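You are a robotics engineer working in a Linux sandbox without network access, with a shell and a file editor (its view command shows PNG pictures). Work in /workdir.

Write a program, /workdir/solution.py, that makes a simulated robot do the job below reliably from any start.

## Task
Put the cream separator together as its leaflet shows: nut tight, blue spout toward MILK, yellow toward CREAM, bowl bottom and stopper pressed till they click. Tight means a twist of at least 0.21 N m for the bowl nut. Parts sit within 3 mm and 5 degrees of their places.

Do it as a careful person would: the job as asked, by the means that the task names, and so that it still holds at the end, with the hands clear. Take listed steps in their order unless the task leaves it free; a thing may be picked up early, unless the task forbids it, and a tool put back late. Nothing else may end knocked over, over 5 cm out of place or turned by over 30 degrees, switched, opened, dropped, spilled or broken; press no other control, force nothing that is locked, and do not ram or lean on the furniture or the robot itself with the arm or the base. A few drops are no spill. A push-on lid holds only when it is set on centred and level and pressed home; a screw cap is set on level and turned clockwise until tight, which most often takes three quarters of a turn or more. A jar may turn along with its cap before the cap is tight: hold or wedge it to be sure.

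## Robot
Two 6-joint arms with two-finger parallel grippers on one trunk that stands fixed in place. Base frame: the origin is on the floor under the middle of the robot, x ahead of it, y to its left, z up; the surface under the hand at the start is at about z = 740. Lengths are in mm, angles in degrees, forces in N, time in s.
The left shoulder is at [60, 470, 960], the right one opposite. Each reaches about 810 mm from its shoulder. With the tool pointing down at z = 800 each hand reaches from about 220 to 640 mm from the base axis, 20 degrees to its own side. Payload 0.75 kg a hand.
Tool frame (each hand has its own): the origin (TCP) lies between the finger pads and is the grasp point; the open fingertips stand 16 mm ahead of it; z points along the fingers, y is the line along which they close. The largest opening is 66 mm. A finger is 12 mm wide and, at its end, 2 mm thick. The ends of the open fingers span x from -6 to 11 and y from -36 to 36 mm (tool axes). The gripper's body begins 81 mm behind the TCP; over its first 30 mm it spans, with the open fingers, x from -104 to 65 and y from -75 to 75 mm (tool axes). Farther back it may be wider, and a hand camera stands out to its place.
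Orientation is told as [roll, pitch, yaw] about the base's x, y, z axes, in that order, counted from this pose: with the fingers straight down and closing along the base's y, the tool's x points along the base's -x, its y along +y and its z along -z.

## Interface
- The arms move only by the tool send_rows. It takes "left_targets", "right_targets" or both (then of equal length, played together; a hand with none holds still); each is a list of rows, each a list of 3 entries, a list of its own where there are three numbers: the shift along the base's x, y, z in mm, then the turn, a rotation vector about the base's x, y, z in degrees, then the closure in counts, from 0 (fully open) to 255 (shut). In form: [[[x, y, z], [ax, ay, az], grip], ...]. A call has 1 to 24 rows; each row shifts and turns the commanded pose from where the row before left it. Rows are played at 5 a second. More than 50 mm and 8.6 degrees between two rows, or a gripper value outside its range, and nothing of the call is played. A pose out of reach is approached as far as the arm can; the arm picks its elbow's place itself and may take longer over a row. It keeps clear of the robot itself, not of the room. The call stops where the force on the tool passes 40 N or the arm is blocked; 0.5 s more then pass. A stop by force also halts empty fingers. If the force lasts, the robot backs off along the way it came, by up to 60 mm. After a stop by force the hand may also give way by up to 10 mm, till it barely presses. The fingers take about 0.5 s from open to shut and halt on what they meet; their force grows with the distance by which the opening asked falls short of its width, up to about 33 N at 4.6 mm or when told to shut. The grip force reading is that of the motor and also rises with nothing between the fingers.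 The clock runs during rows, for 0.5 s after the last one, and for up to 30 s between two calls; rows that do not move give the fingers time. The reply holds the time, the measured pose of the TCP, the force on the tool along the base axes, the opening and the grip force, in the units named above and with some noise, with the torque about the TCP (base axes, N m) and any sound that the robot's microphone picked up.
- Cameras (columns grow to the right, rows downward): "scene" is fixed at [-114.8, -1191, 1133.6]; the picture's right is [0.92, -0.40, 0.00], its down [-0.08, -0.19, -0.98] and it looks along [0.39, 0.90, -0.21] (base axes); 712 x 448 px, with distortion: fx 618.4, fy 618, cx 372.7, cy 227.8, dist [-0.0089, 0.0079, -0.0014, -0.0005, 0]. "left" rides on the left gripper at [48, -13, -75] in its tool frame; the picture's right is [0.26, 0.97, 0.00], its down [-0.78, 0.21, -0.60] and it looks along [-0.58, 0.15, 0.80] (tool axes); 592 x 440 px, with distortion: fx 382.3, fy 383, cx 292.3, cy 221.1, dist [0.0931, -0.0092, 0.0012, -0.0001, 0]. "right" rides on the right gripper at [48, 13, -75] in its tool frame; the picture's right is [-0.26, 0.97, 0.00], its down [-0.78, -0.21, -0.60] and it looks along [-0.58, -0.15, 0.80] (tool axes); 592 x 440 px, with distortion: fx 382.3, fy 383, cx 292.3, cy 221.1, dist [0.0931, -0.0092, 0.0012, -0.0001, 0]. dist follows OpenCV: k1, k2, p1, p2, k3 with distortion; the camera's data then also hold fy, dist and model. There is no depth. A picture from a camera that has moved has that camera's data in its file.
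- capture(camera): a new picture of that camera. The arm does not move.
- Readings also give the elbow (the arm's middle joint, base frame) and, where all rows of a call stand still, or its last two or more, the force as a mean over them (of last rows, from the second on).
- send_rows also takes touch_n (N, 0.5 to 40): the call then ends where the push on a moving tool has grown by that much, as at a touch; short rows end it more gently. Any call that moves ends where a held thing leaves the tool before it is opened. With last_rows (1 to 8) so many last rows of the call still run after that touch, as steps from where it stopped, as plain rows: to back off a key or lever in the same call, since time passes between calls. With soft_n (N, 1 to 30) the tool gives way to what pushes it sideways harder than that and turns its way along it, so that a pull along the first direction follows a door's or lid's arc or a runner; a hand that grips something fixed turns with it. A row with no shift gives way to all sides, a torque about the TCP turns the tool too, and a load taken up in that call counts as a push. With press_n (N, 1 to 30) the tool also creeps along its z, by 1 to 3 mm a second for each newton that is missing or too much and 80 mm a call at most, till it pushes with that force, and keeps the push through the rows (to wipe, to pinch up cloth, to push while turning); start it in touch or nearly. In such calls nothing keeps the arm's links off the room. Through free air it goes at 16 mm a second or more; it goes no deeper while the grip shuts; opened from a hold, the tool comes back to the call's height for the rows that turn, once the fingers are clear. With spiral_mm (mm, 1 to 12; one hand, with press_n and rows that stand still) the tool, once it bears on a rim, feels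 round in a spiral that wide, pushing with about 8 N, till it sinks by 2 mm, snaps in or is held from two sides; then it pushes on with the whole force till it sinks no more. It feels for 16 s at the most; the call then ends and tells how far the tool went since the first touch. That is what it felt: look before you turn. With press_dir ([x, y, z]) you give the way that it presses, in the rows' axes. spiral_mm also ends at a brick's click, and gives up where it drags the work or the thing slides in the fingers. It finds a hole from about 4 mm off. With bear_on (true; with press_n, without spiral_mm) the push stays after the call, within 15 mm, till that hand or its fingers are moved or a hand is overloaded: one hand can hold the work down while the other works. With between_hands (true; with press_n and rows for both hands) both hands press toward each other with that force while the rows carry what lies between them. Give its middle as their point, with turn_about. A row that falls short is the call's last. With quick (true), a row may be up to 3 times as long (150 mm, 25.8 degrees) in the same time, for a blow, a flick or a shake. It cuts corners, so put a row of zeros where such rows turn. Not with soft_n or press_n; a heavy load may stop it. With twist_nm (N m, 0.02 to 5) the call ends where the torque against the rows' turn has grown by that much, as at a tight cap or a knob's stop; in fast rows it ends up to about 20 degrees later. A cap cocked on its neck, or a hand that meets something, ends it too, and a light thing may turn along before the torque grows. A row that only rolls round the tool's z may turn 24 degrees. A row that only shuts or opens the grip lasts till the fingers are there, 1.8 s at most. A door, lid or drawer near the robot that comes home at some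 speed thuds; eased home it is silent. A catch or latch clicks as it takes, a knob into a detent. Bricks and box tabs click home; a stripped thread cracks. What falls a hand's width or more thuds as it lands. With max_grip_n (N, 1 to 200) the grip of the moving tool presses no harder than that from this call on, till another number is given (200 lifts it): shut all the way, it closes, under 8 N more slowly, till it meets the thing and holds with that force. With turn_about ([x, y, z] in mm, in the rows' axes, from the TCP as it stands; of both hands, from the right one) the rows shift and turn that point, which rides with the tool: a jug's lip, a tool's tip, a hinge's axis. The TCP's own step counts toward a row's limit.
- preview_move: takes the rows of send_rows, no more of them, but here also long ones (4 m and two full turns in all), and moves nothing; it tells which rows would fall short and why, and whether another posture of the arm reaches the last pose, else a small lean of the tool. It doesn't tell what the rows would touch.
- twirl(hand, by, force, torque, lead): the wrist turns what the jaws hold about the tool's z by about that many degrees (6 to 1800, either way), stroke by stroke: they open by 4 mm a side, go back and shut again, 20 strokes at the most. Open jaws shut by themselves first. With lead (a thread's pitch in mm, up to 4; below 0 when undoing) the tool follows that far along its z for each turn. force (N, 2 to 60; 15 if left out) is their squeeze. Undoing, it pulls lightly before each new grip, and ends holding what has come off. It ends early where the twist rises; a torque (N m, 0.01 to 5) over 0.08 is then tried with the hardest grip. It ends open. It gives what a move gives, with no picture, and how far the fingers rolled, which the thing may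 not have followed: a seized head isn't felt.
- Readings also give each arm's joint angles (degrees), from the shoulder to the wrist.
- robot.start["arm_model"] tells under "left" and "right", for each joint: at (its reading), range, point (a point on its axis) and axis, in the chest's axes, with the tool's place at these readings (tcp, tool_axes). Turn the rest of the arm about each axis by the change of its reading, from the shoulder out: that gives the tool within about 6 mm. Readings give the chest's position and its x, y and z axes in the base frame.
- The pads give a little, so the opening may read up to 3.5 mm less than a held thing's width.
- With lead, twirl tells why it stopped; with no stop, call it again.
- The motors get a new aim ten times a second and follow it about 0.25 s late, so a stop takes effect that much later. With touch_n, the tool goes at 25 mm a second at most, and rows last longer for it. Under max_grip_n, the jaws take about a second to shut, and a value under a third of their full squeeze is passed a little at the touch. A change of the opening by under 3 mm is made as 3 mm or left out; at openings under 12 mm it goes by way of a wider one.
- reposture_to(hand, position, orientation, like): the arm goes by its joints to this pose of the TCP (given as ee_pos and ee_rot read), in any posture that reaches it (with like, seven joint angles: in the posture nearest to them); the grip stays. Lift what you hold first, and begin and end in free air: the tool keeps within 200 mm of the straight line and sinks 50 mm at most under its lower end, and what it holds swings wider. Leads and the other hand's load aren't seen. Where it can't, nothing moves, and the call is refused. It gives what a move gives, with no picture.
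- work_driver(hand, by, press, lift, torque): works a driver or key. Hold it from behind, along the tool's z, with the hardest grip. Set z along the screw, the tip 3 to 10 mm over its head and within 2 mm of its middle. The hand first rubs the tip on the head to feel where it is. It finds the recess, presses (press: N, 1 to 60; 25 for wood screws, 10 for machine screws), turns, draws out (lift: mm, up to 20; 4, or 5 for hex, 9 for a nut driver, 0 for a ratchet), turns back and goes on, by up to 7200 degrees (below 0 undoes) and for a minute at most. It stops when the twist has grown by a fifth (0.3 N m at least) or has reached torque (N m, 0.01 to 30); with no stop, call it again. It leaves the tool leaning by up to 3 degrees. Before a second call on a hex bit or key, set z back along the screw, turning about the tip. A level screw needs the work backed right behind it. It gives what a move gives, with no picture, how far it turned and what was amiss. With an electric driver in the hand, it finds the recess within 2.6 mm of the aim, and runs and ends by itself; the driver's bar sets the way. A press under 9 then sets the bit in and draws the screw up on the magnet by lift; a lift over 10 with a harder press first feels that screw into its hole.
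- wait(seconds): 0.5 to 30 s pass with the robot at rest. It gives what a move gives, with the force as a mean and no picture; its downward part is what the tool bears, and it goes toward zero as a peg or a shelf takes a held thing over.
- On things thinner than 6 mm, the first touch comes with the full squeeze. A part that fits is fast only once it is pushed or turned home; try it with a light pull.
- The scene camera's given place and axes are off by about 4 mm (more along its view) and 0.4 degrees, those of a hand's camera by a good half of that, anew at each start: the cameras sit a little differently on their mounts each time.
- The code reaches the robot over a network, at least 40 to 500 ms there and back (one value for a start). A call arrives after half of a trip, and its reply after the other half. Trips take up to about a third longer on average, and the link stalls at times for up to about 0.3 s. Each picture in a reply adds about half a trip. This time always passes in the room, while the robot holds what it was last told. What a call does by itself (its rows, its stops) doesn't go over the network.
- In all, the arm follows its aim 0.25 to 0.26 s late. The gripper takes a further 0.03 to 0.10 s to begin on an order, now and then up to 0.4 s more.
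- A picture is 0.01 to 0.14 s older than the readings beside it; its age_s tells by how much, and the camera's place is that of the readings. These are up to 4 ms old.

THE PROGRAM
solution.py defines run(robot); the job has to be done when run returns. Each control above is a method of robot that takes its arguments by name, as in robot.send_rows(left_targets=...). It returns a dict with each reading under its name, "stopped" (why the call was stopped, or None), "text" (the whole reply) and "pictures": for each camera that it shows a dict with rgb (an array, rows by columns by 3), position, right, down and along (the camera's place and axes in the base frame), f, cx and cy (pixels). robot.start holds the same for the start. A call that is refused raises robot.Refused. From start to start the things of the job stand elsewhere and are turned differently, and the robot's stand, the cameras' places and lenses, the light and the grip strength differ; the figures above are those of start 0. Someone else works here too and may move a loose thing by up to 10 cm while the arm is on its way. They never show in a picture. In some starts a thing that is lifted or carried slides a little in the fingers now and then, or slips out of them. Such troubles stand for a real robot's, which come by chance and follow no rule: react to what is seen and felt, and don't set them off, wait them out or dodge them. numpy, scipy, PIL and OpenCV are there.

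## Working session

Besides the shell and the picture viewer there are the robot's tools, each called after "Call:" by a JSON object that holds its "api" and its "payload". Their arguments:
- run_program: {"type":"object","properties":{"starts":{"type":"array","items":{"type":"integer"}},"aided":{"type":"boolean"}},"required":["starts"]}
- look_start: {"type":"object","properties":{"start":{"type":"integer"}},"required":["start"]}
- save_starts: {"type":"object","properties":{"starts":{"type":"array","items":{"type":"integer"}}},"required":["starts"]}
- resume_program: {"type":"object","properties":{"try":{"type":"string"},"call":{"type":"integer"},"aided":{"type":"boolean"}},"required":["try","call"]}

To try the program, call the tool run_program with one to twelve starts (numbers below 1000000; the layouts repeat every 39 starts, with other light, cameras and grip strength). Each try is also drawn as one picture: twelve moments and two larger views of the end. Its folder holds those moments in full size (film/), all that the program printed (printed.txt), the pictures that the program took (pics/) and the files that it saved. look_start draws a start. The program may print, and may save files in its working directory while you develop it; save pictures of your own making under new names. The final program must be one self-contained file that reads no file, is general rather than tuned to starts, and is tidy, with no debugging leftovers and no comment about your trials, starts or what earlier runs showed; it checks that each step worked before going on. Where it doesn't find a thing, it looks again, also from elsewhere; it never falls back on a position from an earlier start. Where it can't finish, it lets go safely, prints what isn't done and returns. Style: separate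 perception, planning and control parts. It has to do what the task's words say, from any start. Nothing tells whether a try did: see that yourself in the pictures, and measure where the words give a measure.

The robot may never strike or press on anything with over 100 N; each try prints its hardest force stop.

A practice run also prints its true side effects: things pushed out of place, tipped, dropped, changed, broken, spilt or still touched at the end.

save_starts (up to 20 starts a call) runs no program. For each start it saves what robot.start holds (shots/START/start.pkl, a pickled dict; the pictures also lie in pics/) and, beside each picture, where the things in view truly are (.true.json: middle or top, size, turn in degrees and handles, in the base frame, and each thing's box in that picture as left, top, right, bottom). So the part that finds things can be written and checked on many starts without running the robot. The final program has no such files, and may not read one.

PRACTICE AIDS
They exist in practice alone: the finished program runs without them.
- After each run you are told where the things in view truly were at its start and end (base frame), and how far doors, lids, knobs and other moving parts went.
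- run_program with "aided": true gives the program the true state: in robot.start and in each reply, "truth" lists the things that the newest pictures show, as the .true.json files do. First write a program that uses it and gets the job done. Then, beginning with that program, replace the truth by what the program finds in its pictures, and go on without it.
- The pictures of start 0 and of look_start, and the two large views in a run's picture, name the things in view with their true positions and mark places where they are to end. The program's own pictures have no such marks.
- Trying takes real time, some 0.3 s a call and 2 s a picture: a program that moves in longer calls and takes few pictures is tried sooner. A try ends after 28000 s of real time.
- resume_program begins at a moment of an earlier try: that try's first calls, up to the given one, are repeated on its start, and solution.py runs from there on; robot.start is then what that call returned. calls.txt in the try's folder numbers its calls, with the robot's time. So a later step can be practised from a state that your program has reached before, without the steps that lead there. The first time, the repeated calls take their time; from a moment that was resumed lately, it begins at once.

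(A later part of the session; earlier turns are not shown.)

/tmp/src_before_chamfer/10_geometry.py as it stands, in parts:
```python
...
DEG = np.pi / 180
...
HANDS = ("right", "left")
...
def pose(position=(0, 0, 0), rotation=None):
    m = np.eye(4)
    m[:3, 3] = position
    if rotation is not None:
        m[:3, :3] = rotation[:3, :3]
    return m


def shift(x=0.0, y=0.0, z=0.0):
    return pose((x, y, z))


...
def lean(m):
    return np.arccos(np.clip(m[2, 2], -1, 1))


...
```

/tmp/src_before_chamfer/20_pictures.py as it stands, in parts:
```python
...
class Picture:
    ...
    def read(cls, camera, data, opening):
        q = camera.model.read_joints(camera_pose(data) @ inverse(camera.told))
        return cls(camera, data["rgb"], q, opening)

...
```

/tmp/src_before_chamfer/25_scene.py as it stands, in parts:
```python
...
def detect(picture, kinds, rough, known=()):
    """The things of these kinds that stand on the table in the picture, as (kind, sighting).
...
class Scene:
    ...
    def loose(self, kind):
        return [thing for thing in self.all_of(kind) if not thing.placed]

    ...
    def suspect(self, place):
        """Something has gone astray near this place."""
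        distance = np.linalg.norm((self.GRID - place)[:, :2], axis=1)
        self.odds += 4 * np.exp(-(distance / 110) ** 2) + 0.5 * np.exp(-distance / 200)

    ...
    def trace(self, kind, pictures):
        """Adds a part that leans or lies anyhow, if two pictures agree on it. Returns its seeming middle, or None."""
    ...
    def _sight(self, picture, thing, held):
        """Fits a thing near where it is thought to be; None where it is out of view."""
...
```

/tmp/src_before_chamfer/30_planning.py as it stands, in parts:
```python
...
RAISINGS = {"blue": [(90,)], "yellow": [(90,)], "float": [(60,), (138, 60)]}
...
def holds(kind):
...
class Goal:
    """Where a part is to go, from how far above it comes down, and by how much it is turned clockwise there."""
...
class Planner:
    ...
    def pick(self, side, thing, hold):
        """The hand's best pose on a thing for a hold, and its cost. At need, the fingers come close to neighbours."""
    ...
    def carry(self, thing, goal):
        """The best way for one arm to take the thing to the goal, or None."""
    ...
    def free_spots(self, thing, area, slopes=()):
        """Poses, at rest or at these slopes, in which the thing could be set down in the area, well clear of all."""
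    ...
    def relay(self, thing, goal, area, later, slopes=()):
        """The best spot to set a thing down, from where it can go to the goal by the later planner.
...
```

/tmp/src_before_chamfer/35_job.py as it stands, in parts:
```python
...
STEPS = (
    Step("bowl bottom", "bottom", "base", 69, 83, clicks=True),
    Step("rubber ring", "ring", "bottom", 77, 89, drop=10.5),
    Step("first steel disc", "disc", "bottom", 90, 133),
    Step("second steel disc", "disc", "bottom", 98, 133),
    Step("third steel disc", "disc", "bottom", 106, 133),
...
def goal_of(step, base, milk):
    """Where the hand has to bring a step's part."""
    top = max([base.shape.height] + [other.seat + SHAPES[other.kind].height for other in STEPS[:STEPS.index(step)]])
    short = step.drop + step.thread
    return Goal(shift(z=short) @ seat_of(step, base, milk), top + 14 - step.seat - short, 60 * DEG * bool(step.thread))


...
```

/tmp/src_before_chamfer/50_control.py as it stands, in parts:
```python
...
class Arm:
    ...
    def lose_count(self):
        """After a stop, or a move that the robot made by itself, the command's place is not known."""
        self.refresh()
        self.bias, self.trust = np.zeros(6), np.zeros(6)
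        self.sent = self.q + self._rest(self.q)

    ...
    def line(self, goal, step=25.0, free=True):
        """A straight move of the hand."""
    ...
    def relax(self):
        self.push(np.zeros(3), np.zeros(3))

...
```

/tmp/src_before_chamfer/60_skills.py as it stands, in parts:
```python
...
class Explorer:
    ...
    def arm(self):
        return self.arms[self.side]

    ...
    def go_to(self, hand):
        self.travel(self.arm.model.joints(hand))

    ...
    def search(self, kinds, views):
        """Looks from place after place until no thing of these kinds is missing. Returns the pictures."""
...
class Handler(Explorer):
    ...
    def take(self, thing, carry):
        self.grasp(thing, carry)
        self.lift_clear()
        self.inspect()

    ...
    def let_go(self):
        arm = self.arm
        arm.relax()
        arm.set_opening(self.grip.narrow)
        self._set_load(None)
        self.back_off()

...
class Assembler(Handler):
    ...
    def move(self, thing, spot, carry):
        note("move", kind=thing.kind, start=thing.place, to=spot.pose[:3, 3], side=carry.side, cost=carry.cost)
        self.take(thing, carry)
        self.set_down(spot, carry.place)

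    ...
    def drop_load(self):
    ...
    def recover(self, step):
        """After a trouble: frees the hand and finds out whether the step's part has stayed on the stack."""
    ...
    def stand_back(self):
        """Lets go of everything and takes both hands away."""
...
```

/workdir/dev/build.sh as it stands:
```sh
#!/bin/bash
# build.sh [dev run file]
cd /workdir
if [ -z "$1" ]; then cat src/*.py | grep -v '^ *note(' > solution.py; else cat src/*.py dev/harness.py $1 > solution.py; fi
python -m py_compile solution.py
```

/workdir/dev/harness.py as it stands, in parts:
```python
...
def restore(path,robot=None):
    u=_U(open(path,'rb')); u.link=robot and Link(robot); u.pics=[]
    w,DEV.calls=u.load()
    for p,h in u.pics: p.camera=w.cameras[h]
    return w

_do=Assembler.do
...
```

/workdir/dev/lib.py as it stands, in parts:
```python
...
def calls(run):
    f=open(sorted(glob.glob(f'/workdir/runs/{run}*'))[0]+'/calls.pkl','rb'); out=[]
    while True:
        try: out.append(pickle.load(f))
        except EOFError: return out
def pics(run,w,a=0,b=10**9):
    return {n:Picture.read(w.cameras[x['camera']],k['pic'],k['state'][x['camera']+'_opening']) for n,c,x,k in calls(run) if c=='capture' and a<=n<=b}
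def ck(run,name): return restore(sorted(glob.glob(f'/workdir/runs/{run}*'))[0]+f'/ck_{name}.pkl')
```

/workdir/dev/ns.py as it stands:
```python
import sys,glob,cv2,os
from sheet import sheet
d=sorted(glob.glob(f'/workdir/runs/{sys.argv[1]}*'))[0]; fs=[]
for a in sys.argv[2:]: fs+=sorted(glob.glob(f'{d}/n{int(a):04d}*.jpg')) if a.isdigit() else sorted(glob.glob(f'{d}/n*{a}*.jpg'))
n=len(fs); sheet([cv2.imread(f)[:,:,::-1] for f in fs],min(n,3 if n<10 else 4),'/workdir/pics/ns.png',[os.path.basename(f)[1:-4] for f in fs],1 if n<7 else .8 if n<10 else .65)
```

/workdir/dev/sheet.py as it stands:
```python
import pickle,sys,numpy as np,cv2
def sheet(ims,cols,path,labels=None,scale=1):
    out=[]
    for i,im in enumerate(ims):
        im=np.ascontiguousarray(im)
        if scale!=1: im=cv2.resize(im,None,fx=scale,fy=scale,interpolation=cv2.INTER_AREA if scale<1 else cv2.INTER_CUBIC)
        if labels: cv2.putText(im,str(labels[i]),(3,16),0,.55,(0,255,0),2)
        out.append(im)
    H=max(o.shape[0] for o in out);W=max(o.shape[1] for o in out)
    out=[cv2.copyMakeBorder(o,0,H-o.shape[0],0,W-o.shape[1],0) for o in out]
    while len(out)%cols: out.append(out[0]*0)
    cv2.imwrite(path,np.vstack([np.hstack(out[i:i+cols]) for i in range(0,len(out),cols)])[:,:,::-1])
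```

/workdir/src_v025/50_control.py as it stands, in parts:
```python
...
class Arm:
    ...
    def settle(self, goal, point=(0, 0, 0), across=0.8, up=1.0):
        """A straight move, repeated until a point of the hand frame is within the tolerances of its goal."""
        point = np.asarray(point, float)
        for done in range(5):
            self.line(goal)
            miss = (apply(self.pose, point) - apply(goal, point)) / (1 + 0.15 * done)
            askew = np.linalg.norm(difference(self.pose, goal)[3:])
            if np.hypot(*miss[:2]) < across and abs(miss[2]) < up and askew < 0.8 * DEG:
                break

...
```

```bash
cd /workdir; cut -c1-200 runs/056_start262/notes.txt | grep -v "] in \|] down\|] near" | head -90
```

```text
[697] checkpoint step11 call=697 t=9.40
[697] ==== float 
[697] search missing=['float'] spot=[ 530. -195.  745.]
[699] searched missing=['float']
[699] astray s=[]
[699] search missing=['float'] spot=[ 430. -220.  745.]
[701] searched missing=['float']
[701] astray s=[]
[703] astray s=[(0.78, array([ 422., -105.,  916.]), array([-0.  , -0.01,  1.  ]))]
[705] astray s=[(0.73, array([ 422., -105.,  915.]), array([-0.01, -0.01,  1.  ])), (0.79, array([ 422., -105.,  916.]), array([-0.  , -0.01,  1.  ]))]
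[705] plan direct=0.42 relay=False side=right tilt=5.00
[707] before grip there=True fresh=True s=0.75 share=0.74 off=[ 0.07 -0.05  0.13  0.15 -0.07  0.  ] votes=0.00
[710] before grip there=True fresh=True s=0.74 share=0.65 off=[ 0.01 -0.02 -0.03  0.    0.02  0.  ] votes=0.00
[719] at grip miss=[ 0.53  0.76  0.74  0.3  -0.4   0.12]
[720] closed miss=[ 0.43  0.56  0.04  0.3  -0.4   0.12] opening=10.50 width=11.80 f=[-0.1  0.9  3.7]
[723] held scores=[0.74 0.74] moved=[-1.25 -1.35 -0.21 -0.32  0.58  0.  ]
[725] held scores=[0.75 0.75] moved=[ 0.05 -0.01 -0.04 -0.1  -0.19 -0.  ]
[727] held scores=[0.72 0.72] moved=[-0.04 -0.01  0.05  0.01  0.09 -0.  ]
[732] entry miss=[-0.32 -1.15 -1.28 -0.25  0.11  0.19] f=[-2.3 -3.  -2.1]
[743] seated off=[ 0.2   0.43  0.25  0.01  0.   -0.  ]
[743] misfit share=0.79 off=[ 1.96 -1.34  0.25  0.01  0.   -0.  ]
[743] TROUBLE why=the part stands askew in its seat
[745] seated off=[ 0.07  0.22  0.18  0.02 -0.01 -0.  ]
[745] plan direct=0.00 relay=False side=right tilt=0.00
[747] before grip there=True fresh=True s=0.61 share=1.00 off=[ 0.14  0.07  0.55  0.11 -0.14 -0.  ] votes=0.00
[750] before grip there=True fresh=True s=0.59 share=0.95 off=[-0.07  0.03 -0.16  0.02  0.03  0.  ] votes=0.00
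[755] at grip miss=[-0.71  0.16  0.31  0.16  0.08 -0.04]
[756] closed miss=[-0.96 -0.8  -1.81 -0.06  0.28 -0.04] opening=10.50 width=11.80 f=[0.1 1.8 6.7]
[759] held scores=[0.76 0.76] moved=[ 0.27  0.4  -0.58  0.27  0.07 -0.  ]
[761] held scores=[0.77 0.77] moved=[ 0.01  0.01 -0.02  0.04  0.04  0.  ]
[763] held scores=[0.75 0.75] moved=[ 0.01  0.   -0.   -0.01 -0.01 -0.  ]
[768] entry miss=[-0.87  0.87  1.37  0.24  0.19  0.02] f=[ 0.5 -0.9 -1. ]
[778] seated off=[-0.96 -1.49  0.47  0.05 -0.09 -0.  ]
[778] misfit share=1.11 off=[ 0.83 -3.22  0.47  0.05 -0.09 -0.  ]
[778] TROUBLE why=the part stands askew in its seat
[780] seated off=[-0.92 -1.48  0.46  0.04 -0.08  0.  ]
[780] plan direct=0.52 relay=False side=right tilt=0.00
[782] before grip there=True fresh=True s=0.79 share=0.90 off=[-0.1  -0.08  0.37  0.12 -0.26 -0.  ] votes=0.00
[785] before grip there=True fresh=True s=0.76 share=0.83 off=[ 0.07  0.04 -0.23  0.19  0.    0.  ] votes=0.00
[788] at grip miss=[-0.73  0.39  0.3   0.25  0.27  0.16]
[789] closed miss=[-0.34 -0.03 -0.81  0.17  0.33  0.06] opening=10.70 width=11.80 f=[-0.3  0.7  5.9]
[792] held scores=[0.73 0.74] moved=[ 0.06  0.42 -0.85 -0.17  0.11  0.  ]
[794] held scores=[0.77 0.77] moved=[-0.03  0.04 -0.01  0.14  0.15 -0.  ]
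[796] held scores=[0.78 0.78] moved=[-0.1  -0.   -0.03  0.    0.45 -0.  ]
[798] entry miss=[ 0.61  0.48  0.79  0.18 -0.38 -0.16] f=[-0.8 -1.5  0.1]
[808] seated off=[-0.93 -0.03  0.22  0.01 -0.05  0.  ]
[808] misfit share=0.65 off=[ 0.85 -1.77  0.22  0.01 -0.05  0.  ]
```

```bash
cd /workdir; export OMP_NUM_THREADS=1; cat > dev/t91.py <<'EOF'
from lib import *
w=ck('054_start262','step11'); P=pics('054_start262',w)
for a,b,c in ((707,709,712),(716,718,721),(726,729,731),(735,737,739),(743,745,748)):
    w=ck('054_start262','step11'); P=pics('054_start262',w,a,c)
    up=[len(detect(P[n],['float'],False,w.scene.things)) for n in (a,b,c)]
    w.scene.trace('float',[P[a],P[b]]); t=w.scene.loose('float')
    if not t: print('none'); continue
    t=t[0]; s=w.scene._sight(P[c],t,()); print(up,t.place,t.pose[:3,2],[round(x.support,2) for x in t.sightings],round(s.support,2),s.pose[:3,3],s.pose[:3,2])
w=ck('053_start262','step11'); f=w.scene.loose('float')[0]; p=w.planner
spots,room=p.free_spots(f,w.area,(125,))
rng=np.random.default_rng(0); t=time.time()
for i in range(60):
    k=rng.integers(len(spots)); 
    if room[k]<50: continue
    g=Goal(shift(z=30)@spots[k],35); c=p.carry(f,g)
    if c: print(k,spots[k][:3,3],c.cost,c.side)
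    if time.time()-t>60: break
EOF
cd dev; python t91.py
```

```text
[0, 0, 0] [ 585.97 -108.27  764.04] [-0.01  0.   -1.  ] [0.68, 0.74] 0.75 [ 585.93 -108.23  763.72] [ 0.  0. -1.]
[0, 0, 0] [ 585.96 -108.22  764.41] [-0. -0. -1.] [0.7, 0.75] 0.75 [ 585.91 -108.22  763.62] [ 0.01  0.   -1.  ]
[0, 0, 0] [ 585.71 -108.38  764.07] [ 0.01  0.02 -1.  ] [0.84, 0.73] 0.77 [ 585.57 -108.39  763.94] [ 0.01  0.   -1.  ]
none
none
```

```bash
cd /workdir; export OMP_NUM_THREADS=1; cat > dev/t92.py <<'EOF'
from lib import *
w=ck('053_start262','step11'); f=w.scene.loose('float')[0]; p=w.planner
rng=np.random.default_rng(0)
print([(s,h.grip.wall,round(np.arccos(-h.hand[2,2])/DEG),round(p.pick(s,f,h)[1],1)) for s in HANDS for h in holds('float') if np.isfinite(p.pick(s,f,h)[1])])
for slope,up in ((110,20),(110,40),(120,50),(130,70)):
    spots,room=p.free_spots(f,w.area,(slope,)); t=time.time(); n=0
    for k in rng.permutation(np.where(room>50)[0]):
        g=Goal(shift(z=up)@spots[k],20); c=p.carry(f,g)
        if c: print(slope,up,k,spots[k][:3,3],round(c.cost,1),c.side); n+=1
        if time.time()-t>20 or n>3: break
EOF
cd dev; python t92.py
```

```text
[('right', 0, 0, np.float64(0.0)), ('right', 0, 5, np.float64(0.0)), ('right', 0, 5, np.float64(0.0)), ('right', 0, 10, np.float64(0.0)), ('right', 0, 10, np.float64(0.0)), ('right', 0, 15, np.float64(0.0)), ('right', 0, 15, np.float64(0.0)), ('right', 0, 20, np.float64(0.2)), ('right', 0, 20, np.float64(0.1)), ('right', 0, 25, np.float64(0.4)), ('right', 0, 30, np.float64(0.5)), ('right', 0, 35, np.float64(0.6)), ('right', 0, 40, np.float64(0.7)), ('right', 0, 45, np.float64(0.8)), ('right', 0, 50, np.float64(1.4)), ('right', 0, 55, np.float64(1.8))]
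110 20 1311 [ 402.67 -442.59  764.03] 11.8 right
110 20 289 [ 312.67 -270.03  764.03] 12.3 right
110 20 722 [ 342.67 -240.03  764.03] 12.4 right
110 20 1359 [ 402.67 -382.59  764.03] 12.0 right
110 40 613 [ 342.67 -382.59  764.03] 8.0 right
110 40 1412 [ 412.44 -316.95  764.03] 8.8 right
110 40 990 [ 372.67 -412.59  764.03] 8.1 right
110 40 576 [ 348.31 -421.54  764.03] 8.7 right
120 50 953 [ 363.67 -436.51  763.95] 13.0 right
120 50 2010 [ 471.67 -276.11  763.95] 14.4 right
120 50 1579 [ 441.67 -436.51  763.95] 12.4 right
120 50 1912 [ 473.06 -401.31  763.95] 14.1 right
130 70 560 [ 347.27 -439.27  763.15] 12.2 right
130 70 1922 [ 471.86 -371.31  763.15] 15.8 right
130 70 1715 [ 437.27 -243.35  763.15] 13.8 right
130 70 1623 [ 428.07 -363.35  763.15] 12.2 right
```

```bash
cd /workdir; cat > dev/e20.py <<'EOF'


def run(robot):
    w=restore('/workdir/runs/053_start262/ck_step11.pkl',robot)
    for a in w.arms.values(): a.lose_count()
    try:
        for _ in range(3):
            f=w.scene.loose('float')[0]; p=w.planner
            spots,room=p.free_spots(f,w.area,(120,))
            for k in np.argsort(np.linalg.norm(spots[:,:2,3]-[440,-330],axis=1)+100*(room<50)):
                g=Goal(shift(z=45)@spots[k],20); c=p.carry(f,g)
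                if c: break
            w.take(f,c); w.go_to(shift(z=20)@g.pose@c.place); w.arm.line(g.pose@c.place); at=w.load_pose; w.let_go(); w.scene.suspect(at[:3,3])
            w.search(['float'],14); f=w.scene.loose('float')[0]; print('dropped',f.place,lean(f.pose)/DEG)
            if f.fallen: break
        RAISINGS['float']=[(138,60)]; move=w.move
        def once(*a):
            move(*a); RAISINGS['float']=[(60,),(138,60)]
        w.move=once; _do(w,STEPS[11])
    except Trouble as t: print(t)
    w.stand_back()
EOF
dev/build.sh dev/e20.py
```

```text
(no output)
```

Call:
{"api": "resume_program", "payload": {"try": "053_start262", "call": 679}}

```text
start 262: the program ran to its end; ended at 1166 s after 26 calls; force stops 0; side effects: none; picture: runs/057_start262/film.png
truly, at the start (base frame, mm): steel disc middle [378.0, -7.0, 751.0], turned -172.0 degrees; steel disc middle [412.0, 188.0, 751.0], turned -75.0 degrees; steel disc middle [256.0, 295.0, 751.0], turned 129.0 degrees; brass top disc middle [598.0, 279.0, 751.0], turned 98.0 degrees; bowl hood middle [521.0, 121.0, 772.0], turned 110.0 degrees; blue milk spout middle [280.0, -239.0, 772.0], turned 77.0 degrees; yellow cream spout middle [426.0, -298.0, 766.0], turned -90.0 degrees; float chamber middle [318.0, -461.0, 759.0], turned 165.0 degrees; orange float middle [524.0, -44.0, 752.0], turned -22.0 degrees; milk can middle [633.0, -443.0, 779.0], turned -103.0 degrees; bowl bottom middle [260.0, 45.0, 786.0], turned -102.0 degrees; bowl nut middle [665.0, 187.0, 747.0], turned -161.0 degrees; can stopper middle [394.0, 94.0, 750.0], turned 143.0 degrees; stopper holder middle [260.0, -100.0, 751.0], turned -90.0 degrees; separator leaflet middle [718.0, -108.0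, 873.0], turned -91.0 degrees
truly, at the end (base frame, mm): steel disc middle [420.0, -101.0, 841.0], turned 157.0 degrees; steel disc middle [420.0, -101.0, 849.0], turned -116.0 degrees; steel disc middle [420.0, -100.0, 857.0], turned 84.0 degrees; brass top disc middle [420.0, -100.0, 865.0], turned 27.0 degrees; bowl hood middle [420.0, -101.0, 854.0], turned 69.0 degrees; blue milk spout middle [421.0, -76.0, 830.0], turned -90.0 degrees; yellow cream spout middle [421.0, -127.0, 882.0], turned -90.0 degrees; float chamber middle [422.0, -102.0, 921.0], turned -150.0 degrees; orange float middle [351.0, -302.0, 752.0], turned -62.0 degrees; milk can middle [633.0, -443.0, 779.0], turned -103.0 degrees; bowl nut middle [420.0, -100.0, 894.0], turned -176.0 degrees; can stopper middle [394.0, 94.0, 750.0], turned 143.0 degrees; ring rest middle [249.0, 172.0, 744.0], turned -87.0 degrees
the right arm: stopped in row 19 (right hand): the held thing left the tool; the commanded pose is now the measured one
```

```bash
cd /workdir; python - <<'EOF'
s=open('dev/e20.py').read()
s=s.replace("""            w.take(f,c); w.go_to(shift(z=20)@g.pose@c.place); w.arm.line(g.pose@c.place); at=w.load_pose; w.let_go(); w.scene.suspect(at[:3,3])
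""","""            try:
                w.take(f,c); w.go_to(shift(z=20)@g.pose@c.place); w.arm.line(g.pose@c.place); at=w.load_pose; w.let_go(); w.scene.suspect(at[:3,3])
            except Trouble as t:
                print('harness',t); w.arm.relax(); w.drop_load()
""").replace("range(3)","range(5)")
open('dev/e20.py','w').write(s)
EOF
dev/build.sh dev/e20.py
```

```text
(no output)
```

Call:
{"api": "resume_program", "payload": {"try": "053_start262", "call": 679}}

```text
start 262: the program ran to its end; ended at 1237 s after 68 calls; force stops 0; side effects: none; picture: runs/058_start262/film.png
truly, at the start (base frame, mm): steel disc middle [378.0, -7.0, 751.0], turned -172.0 degrees; steel disc middle [412.0, 188.0, 751.0], turned -75.0 degrees; steel disc middle [256.0, 295.0, 751.0], turned 129.0 degrees; brass top disc middle [598.0, 279.0, 751.0], turned 98.0 degrees; bowl hood middle [521.0, 121.0, 772.0], turned 110.0 degrees; blue milk spout middle [280.0, -239.0, 772.0], turned 77.0 degrees; yellow cream spout middle [426.0, -298.0, 766.0], turned -90.0 degrees; float chamber middle [318.0, -461.0, 759.0], turned 165.0 degrees; orange float middle [524.0, -44.0, 752.0], turned -22.0 degrees; milk can middle [633.0, -443.0, 779.0], turned -103.0 degrees; bowl bottom middle [260.0, 45.0, 786.0], turned -102.0 degrees; bowl nut middle [665.0, 187.0, 747.0], turned -161.0 degrees; can stopper middle [394.0, 94.0, 750.0], turned 143.0 degrees; stopper holder middle [260.0, -100.0, 751.0], turned -90.0 degrees; separator leaflet middle [718.0, -108.0, 873.0], turned -91.0 degrees
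truly, at the end (base frame, mm): blue milk spout middle [421.0, -76.0, 830.0], turned -90.0 degrees; yellow cream spout middle [421.0, -127.0, 882.0], turned -90.0 degrees; float chamber middle [422.0, -102.0, 921.0], turned -150.0 degrees; milk can middle [633.0, -443.0, 779.0], turned -103.0 degrees; can stopper middle [394.0, 94.0, 750.0], turned 143.0 degrees; ring rest middle [249.0, 172.0, 744.0], turned -87.0 degrees
dropped [ 433.49 -329.74  758.17] 89.87708848260871
```

```bash
cd /workdir; cut -c1-200 runs/058_start262/notes.txt | grep -v "] in \|] down\|] near" | head -90; python dev/ns.py 058 astray before_grip
```

```text
[682] before grip there=True fresh=True s=0.66 share=0.94 off=[ 0.08 -0.06 -0.01  0.   -0.   -0.  ] votes=0.00
[685] before grip there=True fresh=True s=0.60 share=1.00 off=[ 0.06 -0.04 -0.01 -0.   -0.   -0.  ] votes=0.00
[693] at grip miss=[ 1.35  0.36  1.68 -0.1  -0.38  0.12]
[694] closed miss=[ 1.45  0.29  2.08 -0.06 -0.41  0.2 ] opening=10.70 width=11.80 f=[1.5 0.4 8.8]
[696] held scores=[0.59 0.59] moved=[ 0.49  1.16  1.44  0.25 -0.06 -0.  ]
[705] search missing=['float'] spot=[ 430. -320.  745.]
[707] searched missing=['float']
[707] astray s=[]
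[707] search missing=['float'] spot=[ 380. -420.  745.]
[709] searched missing=['float']
[709] astray s=[]
[711] astray s=[]
[713] astray s=[]
[715] astray s=[(0.58, array([ 434., -332.,  755.]), array([-0.19, -0.98,  0.  ])), (0.57, array([ 432., -328.,  757.]), array([-0.19, -0.98, -0.  ]))]
[715] plan direct=8.93 relay=7.20 side=right tilt=40.00
[717] before grip there=True fresh=True s=0.70 share=0.85 off=[ 0.87  1.74  3.2   0.15 -0.03  0.  ] votes=0.00
[720] before grip there=True fresh=True s=0.67 share=1.00 off=[ 1.22  0.35 -0.09  0.15 -0.03  0.  ] votes=0.00
[724] at grip miss=[-0.36 -0.01 -0.04 -0.15 -0.1   0.02]
[725] closed miss=[-0.8   0.31  0.57 -0.08 -0.19  0.25] opening=10.70 width=11.80 f=[1.6 0.1 0.2]
[727] held scores=[0.66 0.71] moved=[-0.77  2.93 -0.21 -5.7   1.11  1.45]
[730] held scores=[0.67 0.67] moved=[ 0.14  0.2   0.16  0.76 -0.81 -0.  ]
[732] held scores=[0.66 0.66] moved=[-0.01 -0.    0.03  0.03  0.02  0.  ]
[734] entry miss=[ 0.06  0.23 -0.39 -0.18  0.1   0.06] f=[2.7 3.7 0. ]
[745] seated off=[-0.33 -0.59  0.11  0.02 -0.04 -0.  ]
[745] misfit share=0.64 off=[ 1.9  -0.17  0.11  0.02 -0.04 -0.  ]
```

View /workdir/pics/ns.png

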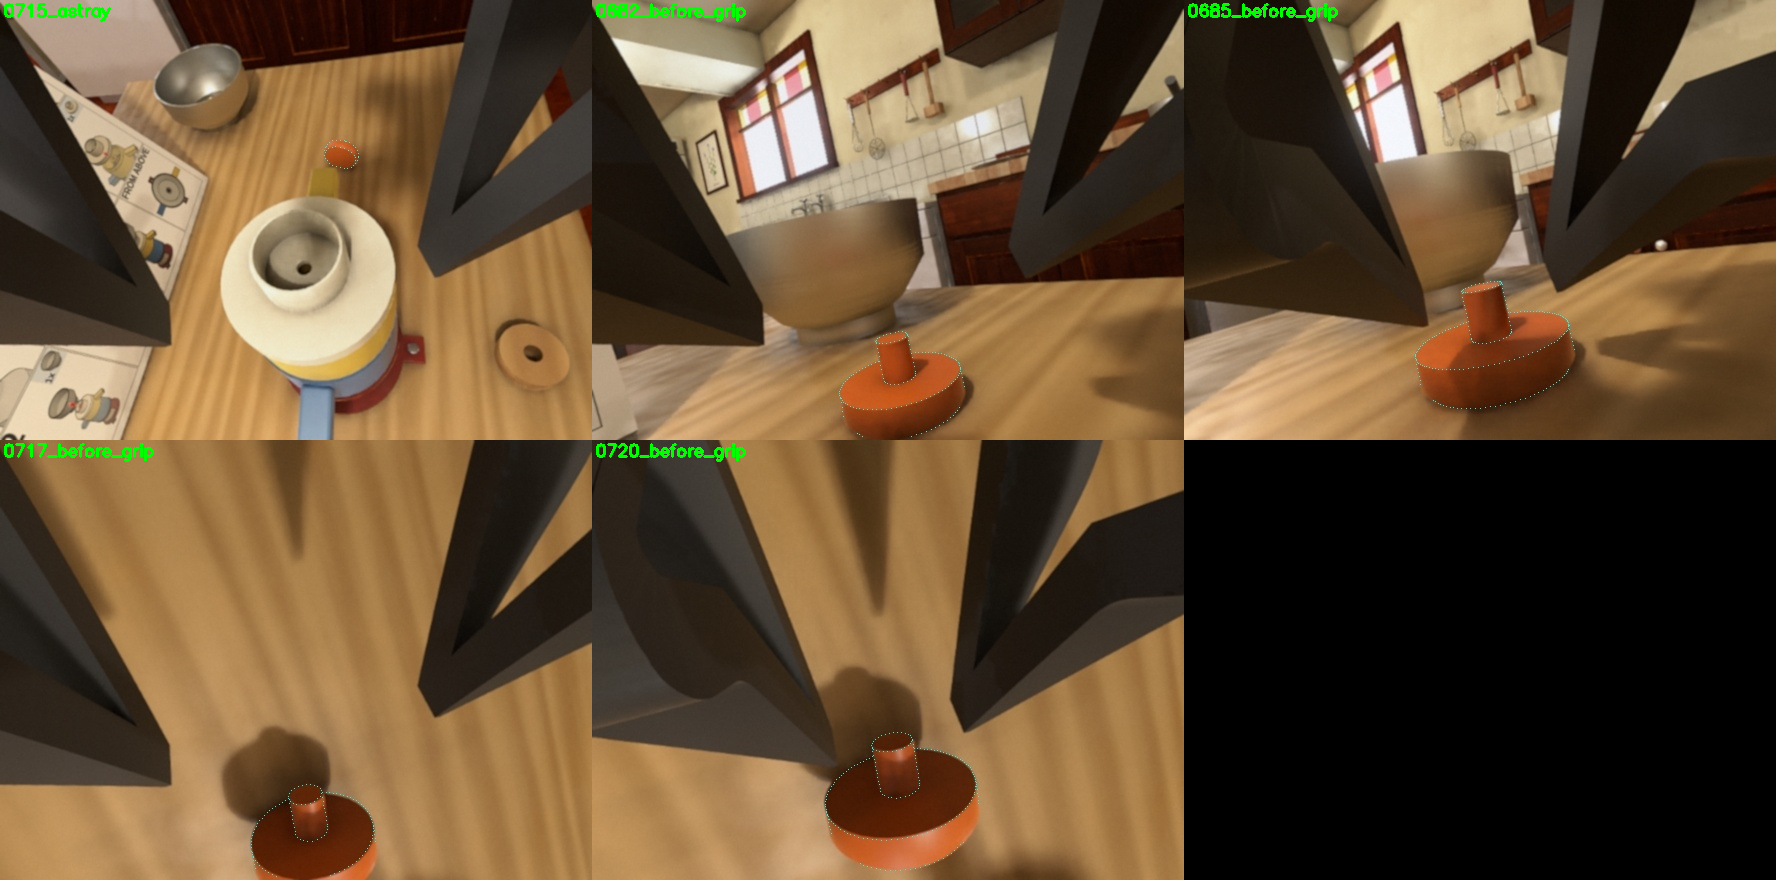

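```bash
cd /workdir; sed -i 's/(120,)/(132,)/; s/shift(z=45)@spots/shift(z=68)@spots/; s/if f.fallen: break/if lean(f.pose)>2: break/' dev/e20.py; dev/build.sh dev/e20.py
```

```text
(no output)
```

Call:
{"api": "resume_program", "payload": {"try": "053_start262", "call": 679}}

```text
start 262: the program ran to its end; ended at 1399 s after 176 calls; force stops 2, the hardest at 40 N; side effects: none; picture: runs/059_start262/film.png
truly, at the start (base frame, mm): steel disc middle [378.0, -7.0, 751.0], turned -172.0 degrees; steel disc middle [412.0, 188.0, 751.0], turned -75.0 degrees; steel disc middle [256.0, 295.0, 751.0], turned 129.0 degrees; brass top disc middle [598.0, 279.0, 751.0], turned 98.0 degrees; bowl hood middle [521.0, 121.0, 772.0], turned 110.0 degrees; blue milk spout middle [280.0, -239.0, 772.0], turned 77.0 degrees; yellow cream spout middle [426.0, -298.0, 766.0], turned -90.0 degrees; float chamber middle [318.0, -461.0, 759.0], turned 165.0 degrees; orange float middle [524.0, -44.0, 752.0], turned -22.0 degrees; milk can middle [633.0, -443.0, 779.0], turned -103.0 degrees; bowl bottom middle [260.0, 45.0, 786.0], turned -102.0 degrees; bowl nut middle [665.0, 187.0, 747.0], turned -161.0 degrees; can stopper middle [394.0, 94.0, 750.0], turned 143.0 degrees; stopper holder middle [260.0, -100.0, 751.0], turned -90.0 degrees; separator leaflet middle [718.0, -108.0, 873.0], turned -91.0 degrees
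truly, at the end (base frame, mm): blue milk spout middle [421.0, -76.0, 830.0], turned -90.0 degrees; yellow cream spout middle [421.0, -127.0, 882.0], turned -90.0 degrees; float chamber middle [422.0, -101.0, 921.0], turned -150.0 degrees; milk can middle [633.0, -443.0, 779.0], turned -103.0 degrees; can stopper middle [394.0, 94.0, 750.0], turned 143.0 degrees; ring rest middle [249.0, 172.0, 744.0], turned -87.0 degrees
harness the right arm: stopped in row 1 (right hand): the force on the tool passed its limit at 40 N (the readings are from after the stop); the commanded pose is now the measured one
dropped [ 434.11 -294.46  740.  ] 0.00036898236104767224
dropped [ 455.46 -306.02  740.  ] 0.00012412353774938576
harness the right arm: stopped in row 1 (right hand): the force on the tool passed its limit at 40 N (the readings are from after the stop); the commanded pose is now the measured one
dropped [ 461.61 -306.21  740.  ] 3.585849314256753e-05
harness the part isn't where it was
dropped [ 462.22 -297.91  740.02] 0.0077128726137317746
dropped [ 449.43 -272.16  740.  ] 0.0004057599112861228
float: the part stands askew in its seat
```

```bash
cd /workdir; cut -c1-220 runs/059_start262/notes.txt | grep -v "] in \|] down\|] near" | head -48; cat src/50_control.py
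```

```text
[682] before grip there=True fresh=True s=0.66 share=0.95 off=[ 0.06 -0.07 -0.01  0.   -0.   -0.  ] votes=0.00
[685] before grip there=True fresh=True s=0.59 share=1.00 off=[ 0.05 -0.05 -0.01 -0.   -0.   -0.  ] votes=0.00
[693] at grip miss=[ 1.32 -0.07  1.67 -0.12 -0.13 -0.13]
[694] closed miss=[ 1.26 -0.25  1.98  0.16 -0.58 -0.29] opening=10.70 width=11.80 f=[ 0.6  0.9 11.2]
[696] held scores=[0.6 0.6] moved=[ 0.13  0.82  1.44  0.24 -0.08 -0.  ]
[699] reply stopped=stopped in row 1 (right hand): the force on the tool passed its limit at 40 N (the readings are from after the stop); the commanded pose is now the measured one
[705] search missing=['float'] spot=[ 430. -345.  745.]
[707] searched missing=[]
[709] before grip there=True fresh=True s=0.67 share=1.00 off=[ 0.07  0.01  0.01  0.01 -0.    0.  ] votes=0.00
[712] before grip there=True fresh=True s=0.62 share=1.00 off=[-0.01 -0.07  0.01  0.01 -0.    0.  ] votes=0.00
[719] at grip miss=[ 1.55  1.05  1.31  0.3  -0.3   0.01]
[720] closed miss=[ 2.05  0.85  1.61  0.33 -0.35  0.13] opening=10.50 width=11.80 f=[-5.8 -0.5 12.9]
[722] held scores=[0.67 0.67] moved=[ 1.75  1.74  1.03  0.14 -0.22  0.  ]
[731] search missing=['float'] spot=[ 430. -320.  745.]
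[733] searched missing=[]
[735] before grip there=True fresh=True s=0.72 share=1.00 off=[ 0.15 -0.02  0.01  0.01  0.    0.  ] votes=0.00
[738] before grip there=True fresh=True s=0.64 share=1.00 off=[ 0.01 -0.09  0.01  0.01  0.    0.  ] votes=0.00
[746] at grip miss=[-1.22  0.93  1.57  0.46  0.44  0.15]
[747] closed miss=[-1.33  0.92  1.57  0.46  0.44  0.25] opening=10.70 width=11.80 f=[-2.7 -0.3 11.2]
[749] held scores=[0.64 0.64] moved=[-0.73 -0.21  1.27 -0.   -0.01  0.  ]
[752] reply stopped=stopped in row 1 (right hand): the force on the tool passed its limit at 40 N (the readings are from after the stop); the commanded pose is now the measured one
[758] search missing=['float'] spot=[ 430. -395.  745.]
[760] searched missing=[]
[762] gone kind=float s=0.22 share=1.00
[762] before grip there=False fresh=False s=0.61 share=0.52 off=[ 0.01 -0.01  0.   -0.   -0.    0.  ] votes=0.00
[765] before grip there=True fresh=True s=0.73 share=0.97 off=[ 0.12 -0.16  0.01  0.01  0.    0.  ] votes=0.00
[768] before grip there=True fresh=True s=0.67 share=1.00 off=[ 0.03 -0.21  0.02  0.01  0.    0.  ] votes=0.00
[775] at grip miss=[ 1.    0.96  1.54  0.2  -0.14 -0.16]
[776] closed miss=[ 1.33  1.09  1.86  0.31 -0.15 -0.34] opening=10.70 width=11.80 f=[ 0.6 -0.8  8.5]
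[778] held scores=[0.68 0.68] moved=[ 1.32  0.92  1.23  0.12  0.18 -0.  ]
[787] search missing=['float'] spot=[ 455. -345.  745.]
[789] searched missing=[]
[789] plan direct=0.04 relay=False side=right tilt=0.00
[791] before grip there=True fresh=True s=0.68 share=1.00 off=[ 0.17 -0.07  0.02  0.   -0.   -0.  ] votes=0.00
[794] before grip there=True fresh=True s=0.61 share=0.95 off=[-0.03 -0.01  0.02  0.   -0.   -0.  ] votes=0.00
[798] at grip miss=[ 0.87  1.01  0.2   0.15 -0.2  -0.06]
[799] closed miss=[ 1.23  1.16  0.52  0.38 -0.41 -0.06] opening=10.50 width=11.80 f=[ 1.3  0.1 -0.2]
[801] held scores=[0.63 0.62] moved=[ 0.93  0.37  0.25  0.4  -0.07  0.  ]
[803] held scores=[0.77 0.77] moved=[ 0.07  0.1  -0.25 -0.04 -0.19 -0.  ]
[805] held scores=[0.75 0.75] moved=[-0.05 -0.04 -0.11 -0.24  0.33 -0.  ]
[807] entry miss=[ 0.53  0.74  0.78  0.17 -0.16 -0.25] f=[4.5 4.2 1.2]
[810] held scores=[0.75 0.75] moved=[ 0.06  0.04  0.09  0.21 -0.22  0.  ]
[813] entry miss=[-0.58 -0.35  0.62 -0.07  0.16  0.04] f=[ 0.1 -0.3 -1.7]
[823] seated off=[ 0.94  0.24  0.37 -0.   -0.03  0.  ]
[823] misfit share=0.97 off=[ 2.46 -1.54  0.37 -0.   -0.03  0.  ]
[823] TROUBLE why=the part stands askew in its seat
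[825] seated off=[ 0.96  0.26  0.38  0.01 -0.04 -0.  ]
[825] plan direct=0.01 relay=False side=right tilt=0.00


# ======================================================================================
# Control: one arm
# ======================================================================================

class Stopped(Trouble):
    """The robot ended a move early."""


class Impasse(Trouble):
    """A trouble that another attempt is not likely to overcome."""


class Link:
    """The line to the robot; keeps the newest readings."""

    def __init__(self, robot):
        self.robot = robot
        self.readings = robot.start
        self.heard = []

    @property
    def clicked(self):
        return any("click" in sound or "snap" in sound for sound in self.heard)

    def call(self, control, **arguments):
        try:
            reply = getattr(self.robot, control)(**arguments)
        except self.robot.Refused as refusal:
            raise Trouble(f"the robot refused {control}: {refusal}") from refusal
        if "time_s" in reply:
            self.readings = reply
        if reply.get("heard"):
            self.heard.append(str(reply["heard"]))
        return reply


class Arm:
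    """Moves one hand to true poses.

    A joint sags under the arm's weight, and it only starts once its command leads it by its friction band. The
    arm keeps count of each joint's command, adds sag and band to it, and learns from where the joints come to rest.
    """

    SAG = np.array([0.73, 0.4, 0.2]) * DEG
    BAND = np.array([0.11, 0.2, 0.45, 0.18, 0.24, 0.12]) * DEG
    STICKING = np.array([0.1, 0.15, 0.13, 0.15, 0.15, 0.15]) * DEG
    STILL = np.array([0.025, 0.03, 0.04, 0.07, 0.06, 0.15]) * DEG
    STIFFNESS = np.array([60.0, 350, 260, 80, 75, 20])
    FULL_OPENING = 66.0

    def __init__(self, link, side):
        start = link.robot.start
        self.link, self.side = link, side
        self.model = ArmModel(start["arm_model"][side], np.array(start["chest position"]))
        self.grip = 0
        self.q = self._read_joints()
        self.bias = np.zeros(6)
        self.trust = np.zeros(6)
        self.sent = self.q + self._rest(self.q)

    def reading(self, name):
        return self.link.readings[f"{self.side}_{name}"]

    def read_pose(self):
        rotation = Rotation.from_euler("xyz", self.reading("ee_rot"), degrees=True).as_matrix()
        return pose(self.reading("ee_pos"), rotation) @ pointing_down()

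    def _read_joints(self):
        return self.model.read_joints(self.read_pose())

    @property
    def pose(self):
        return self.model.hand_pose(self.q)

    @property
    def opening(self):
        return self.reading("opening")

    @property
    def force(self):
        return np.array(self.reading("ft_force"))

    @property
    def twist(self):
        """The torque against turning clockwise about the fingers' direction."""
        return -np.array(self.reading("wrist_torque")) @ self.read_pose()[:3, 2]

    def refresh(self):
        self.q = self._read_joints()

    def _rest(self, q):
        """The command's lead that just holds the joints where they are."""
        lead = self.bias.copy()
        lead[self.model.SAGGING] -= self.SAG * self.model.loads(q)
        return lead

    def _band(self, q):
        return self.BAND + np.eye(6)[1] * 0.5 * DEG * abs(self.model.loads(q)[0])

    @property
    def slack(self):
        """The part of the command's lead that friction and contacts take up."""
        return wrap(self.sent - self.q - self._rest(self.q))

    def _rows(self, commands):
        """Rows that take the command from where it stands through these joint angles."""
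        tools = self.model.read_pose(np.vstack([self.sent, commands]))
        rows = []
        for before, after in zip(tools, tools[1:]):
            step = difference(after, before) / [1, 1, 1, DEG, DEG, DEG]
            count = int(max(np.linalg.norm(step[:3]) / 48, np.linalg.norm(step[3:]) / 8.3)) + 1
            rows += [[(step[:3] / count).tolist(), (step[3:] / count).tolist(), self.grip]] * count
        return rows

    def command(self, commands, **options):
        """Plays joint commands as they are."""
        rows = self._rows(commands)
        for first in range(0, len(rows), 24):
            reply = self.link.call("send_rows", **{self.side + "_targets": rows[first:first + 24]}, **options)
            stop = reply["stopped"] or next((str(reply[key]) for key in reply if "out of reach" in key), None)
            if stop:
                self.lose_count()
                raise Stopped(f"the {self.side} arm: {stop}")
        self.refresh()
        self.sent = commands[-1]

    def lose_count(self):
        """After a stop, or a move that the robot made by itself, the command's place is not known."""
        self.refresh()
        self.bias, self.trust = np.zeros(6), np.zeros(6)
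        self.sent = self.q + self._rest(self.q)

    def follow(self, path, free=True, **options):
        """Runs through joint angles. With free, nothing but friction is taken to hold the joints back."""
        if np.isnan(path).any():
            raise Trouble(f"the {self.side} arm can't reach there")
        self.refresh()
        slack, mark = self.slack, self.q.copy()
        way, since, commands = np.zeros(6), self.q.copy(), []
        for q in path:
            moves = np.abs(q - mark) > self.STILL
            new_way = np.where(moves, np.sign(q - mark), way)
            since = np.where(new_way != way, mark, since)
            way, mark = new_way, np.where(moves, q, mark)
            band, long = self._band(mark), np.clip(np.abs(mark - since) / (3 * DEG), 0, 1)
            pushing = way * np.clip(way * slack, band * (0.8 + 0.2 * long), band + self.STICKING * (1 - long))
            slack = np.where(moves, pushing, slack)
            commands.append(mark + self._rest(mark) + slack)
        self.command(np.array(commands), **options)
        if free:
            sliding = way * (self.q - since) > 0.25 * DEG
            self.trust = np.where(sliding, np.minimum(self.trust + 1, 3), self.trust)
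            band = self._band(self.q)
            beyond = self.slack - np.clip(self.slack, -band - self.STICKING, band + self.STICKING)
            self.bias += np.where(sliding, (self.slack - way * band) / np.maximum(self.trust, 1), beyond / 2)

    @staticmethod
    def _shares(count):
        """Shares of a way in even steps that shorten at the end."""
        steps = np.r_[np.ones(count - 1), 0.65, 0.35] if count > 1 else np.ones(1)
        return np.cumsum(steps) / steps.sum()

    def line(self, goal, step=25.0, free=True):
        """A straight move of the hand."""
        self.refresh()
        start = self.pose
        way = difference(goal, start)
        count = int(max(np.linalg.norm(way[:3]) / step, np.linalg.norm(way[3:]) / (5 * DEG))) + 1
        path = self.model.joints(np.array([nudged(start, way * s) for s in self._shares(count)]))
        self.follow(path, free)

    def retreat(self, goal, free=True):
        """A straight move as far towards a pose as the arm reaches."""
        poses = nudged(self.pose, np.outer(np.linspace(1, 0.2, 5), difference(goal, self.pose)))
        for hand in poses[np.isfinite(self.model.joints(poses)).all(axis=1)][:1]:
            self.line(hand, free=free)

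    def settle(self, goal, point=(0, 0, 0), across=0.8, up=1.0):
        """A straight move, repeated until a point of the hand frame is within the tolerances of its goal."""
        point = np.asarray(point, float)
        for done in range(7):
            self.line(goal)
            miss = (apply(self.pose, point) - apply(goal, point)) / (1 + 0.15 * done)
            askew = np.linalg.norm(difference(self.pose, goal)[3:])
            there = np.hypot(*miss[:2]) < across and abs(miss[2]) < up and askew < 0.8 * DEG
            if there or np.linalg.norm(self.force) > 16:
                break

    def push(self, force, point):
        """Leans with this force on a point of the hand frame: each joint's command leads by what that takes."""
        self.refresh()
        torques = self.model.jacobian(self.q, apply(self.pose, point))[:3].T @ force / 1000
        lead = torques / self.STIFFNESS
        with suppress(Stopped):
            self.command([self.q + self._rest(self.q) + lead + np.clip(lead, -self._band(self.q), self._band(self.q))])

    def relax(self):
        self.push(np.zeros(3), np.zeros(3))

    def swing(self, postures):
        """A move through postures, straight in joint space from each to the next."""
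        self.refresh()
        path, last = [], self.q
        for q in postures:
            way = difference(self.model.read_pose(q), self.model.read_pose(last))
            count = int(max(np.linalg.norm(way[:3]) / 32, np.linalg.norm(way[3:]) / (6.5 * DEG),
                            np.abs(q - last).max() / (7 * DEG))) + 1
            path += [last + (q - last) * s for s in self._shares(count)]
            last = q
        self.follow(path)

    def set_opening(self, opening):
        """Moves the fingers; once more if the jolt of their touch has stopped them."""
        self.refresh()
        self.grip = int(np.clip(round(255 * (1 - opening / self.FULL_OPENING)), 0, 255))
        try:
            self.command([self.sent])
        except Stopped:
            self.command([self.sent])
```

```bash
cd /workdir/dev; export OMP_NUM_THREADS=1; python - <<'EOF'
from lib import *
w=ck('053_start262','step11')
for n,c,a,k in calls('059_start262'):
    if (697<=n<=701 or 750<=n<=753 or 723<=n<=725) and c!='capture':
        rows=a.get('right_targets'); print(n,len(rows),np.round(rows[0][0],1),np.round(rows[0][1],1),np.round(rows[-1][1],1),k.get('right_ee_pos'),k.get('right_ee_rot'),k.get('right_joint angles'),k.get('right_ft_force'),k.get('right_wrist_torque'),k['time_s'])
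EOF
```

```text
697 24 [-14.5 -26.7  -1.2] [ 1.3  4.  -6.6] [ 5.  -0.5 -3.9] [381.0, -323.3, 830.1] [-13.9, 56.4, -94.7] [-2.9, 29.3, 0.0, 119.1, 60.3, 69.9, 41.8] [0.1, 0.2, 1.1] [-0.09, -0.06, -0.02] 1154.9
698 8 [4.1 3.7 3.6] [ 4.5 -0.9 -4.4] [ 0.1 -0.5 -2.3] [431.2, -351.9, 841.4] [2.7, 77.4, -117.5] [-10.4, 33.3, 0.0, 134.6, 106.9, 73.6, 11.3] [0.9, -0.2, 0.7] [-0.08, 0.04, 0.0] 1157.3
699 1 [  4.9  -0.9 -16.9] [ 0.1 -1.3  0. ] [ 0.1 -1.3  0. ] [430.1, -352.4, 828.7] [2.7, 77.8, -117.9] [-10.6, 36.3, 0.0, 134.2, 107.9, 74.8, 8.6] [-0.6, -0.5, 5.7] [-1.03, 0.57, -0.14] 1158.8
700 1 [0. 0. 0.] [0. 0. 0.] [0. 0. 0.] [430.2, -352.4, 828.8] [2.5, 77.8, -118.1] [-10.6, 36.3, 0.0, 134.2, 107.9, 74.8, 8.7] [-1.1, -1.1, 3.8] [-0.59, 0.32, -0.11] 1159.8
701 1 [0. 0. 0.] [0. 0. 0.] [0. 0. 0.] [430.4, -352.6, 828.9] [5.0, 77.8, -115.7] [-10.6, 36.3, 0.0, 134.2, 108.0, 74.8, 8.2] [0.2, -0.1, -0.3] [-0.04, 0.07, -0.02] 1161.1
723 24 [-1.3  0.2  1. ] [-1.   3.7 -4.6] [ 1.6  5.3 -2.8] [432.7, -317.1, 847.1] [75.0, 31.2, -20.7] [-6.4, 35.3, 0.0, 123.2, 91.1, 75.8, -35.9] [2.0, 0.3, -3.3] [0.03, 0.02, 0.05] 1199.7
724 11 [-0.2 -2.8 -0.3] [ 1.7  5.3 -2.8] [ 0.9  1.7 -1. ] [429.1, -349.4, 843.6] [7.2, 78.4, -111.9] [-10.4, 33.6, 0.0, 134.4, 106.2, 74.9, 10.2] [1.7, -0.9, -3.4] [0.03, 0.02, 0.01] 1202.8
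725 1 [  3.4  -1.1 -23.9] [ 0.5  0.  -0.3] [ 0.5  0.  -0.3] [430.0, -353.8, 832.7] [3.5, 79.6, -116.1] [-11.2, 36.8, 0.0, 133.5, 106.6, 76.7, 8.7] [-12.0, -1.5, 35.0] [-4.51, 2.77, -1.0] 1203.8
750 24 [-0.4  0.5 -2.1] [-1.1  4.  -4.7] [ 1.9  5.6 -2.8] [441.1, -323.6, 844.6] [74.5, 34.1, -23.5] [-7.2, 36.0, 0.0, 122.6, 92.2, 75.4, -33.0] [2.2, 0.0, -2.1] [0.05, -0.04, 0.05] 1245.7
751 10 [-0.9 -2.6 -0.2] [ 2.   5.5 -2.8] [ 1.   1.8 -1. ] [431.8, -350.2, 843.2] [6.0, 78.6, -113.3] [-10.5, 34.0, 0.0, 133.8, 106.2, 75.0, 10.7] [1.5, -0.9, -3.4] [0.01, -0.05, 0.03] 1248.5
752 1 [  2.2  -0.4 -23.9] [ 0.4  0.  -0.2] [ 0.4  0.  -0.2] [432.2, -351.8, 830.8] [6.2, 78.6, -113.7] [-10.6, 36.6, 0.0, 133.4, 107.2, 75.6, 8.5] [-0.3, -0.7, 6.3] [-1.17, 0.72, -0.05] 1249.9
753 1 [0. 0. 0.] [0. 0. 0.] [0. 0. 0.] [432.1, -351.8, 830.9] [6.2, 78.6, -113.7] [-10.6, 36.6, 0.0, 133.4, 107.2, 75.6, 8.4] [-0.3, -0.4, 3.6] [-0.56, 0.43, -0.06] 1251.0
```

```bash
cd /workdir; sed -i 's/(132,)/(120,)/; s/shift(z=68)@spots/shift(z=45)@spots/; s/if lean(f.pose)>2: break/if f.fallen: break/' dev/e20.py; python - <<'EOF'
s=open('dev/e20.py').read()
a=s.index("        RAISINGS['float']=[(138,60)]"); b=s.index("    except Trouble as t: print(t)\n    w.stand_back")
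s=s[:a]+"""        p=w.planner; r=p.relay(f,goal_of(STEPS[11],w.base,w.milk),w.area,p,(138,60)); print('relay',r and r[0])
        if r:
            try: w.move(f,*r[1:])
            except Trouble as t:
                print('harness',t); w.topmost=None; w.recover(STEPS[11])
        _do(w,STEPS[11])
"""+s[b:]
open('dev/e20.py','w').write(s)
EOF
dev/build.sh dev/e20.py
```

```text
(no output)
```

Call:
{"api": "resume_program", "payload": {"try": "053_start262", "call": 679}}

```text
start 262: the program ran to its end; ended at 1492 s after 223 calls; force stops 0; side effects: none; picture: runs/060_start262/film.png
truly, at the start (base frame, mm): steel disc middle [378.0, -7.0, 751.0], turned -172.0 degrees; steel disc middle [412.0, 188.0, 751.0], turned -75.0 degrees; steel disc middle [256.0, 295.0, 751.0], turned 129.0 degrees; brass top disc middle [598.0, 279.0, 751.0], turned 98.0 degrees; bowl hood middle [521.0, 121.0, 772.0], turned 110.0 degrees; blue milk spout middle [280.0, -239.0, 772.0], turned 77.0 degrees; yellow cream spout middle [426.0, -298.0, 766.0], turned -90.0 degrees; float chamber middle [318.0, -461.0, 759.0], turned 165.0 degrees; orange float middle [524.0, -44.0, 752.0], turned -22.0 degrees; milk can middle [633.0, -443.0, 779.0], turned -103.0 degrees; bowl bottom middle [260.0, 45.0, 786.0], turned -102.0 degrees; bowl nut middle [665.0, 187.0, 747.0], turned -161.0 degrees; can stopper middle [394.0, 94.0, 750.0], turned 143.0 degrees; stopper holder middle [260.0, -100.0, 751.0], turned -90.0 degrees; separator leaflet middle [718.0, -108.0, 873.0], turned -91.0 degrees
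truly, at the end (base frame, mm): blue milk spout middle [421.0, -76.0, 830.0], turned -90.0 degrees; yellow cream spout middle [421.0, -127.0, 882.0], turned -90.0 degrees; float chamber middle [422.0, -102.0, 921.0], turned -150.0 degrees; milk can middle [633.0, -443.0, 779.0], turned -103.0 degrees; can stopper middle [394.0, 94.0, 750.0], turned 143.0 degrees; ring rest middle [249.0, 172.0, 744.0], turned -87.0 degrees
dropped [ 458.25 -306.48  740.  ] 0.0001484682667656381
dropped [ 451.   -296.56  740.  ] 0.00040751931745103504
dropped [ 450.49 -292.96  740.  ] 0.000180273653399234
dropped [ 434.87 -332.24  762.1 ] 90.55241522457186
relay 47.4146579173147
float: the part stands askew in its seat
```

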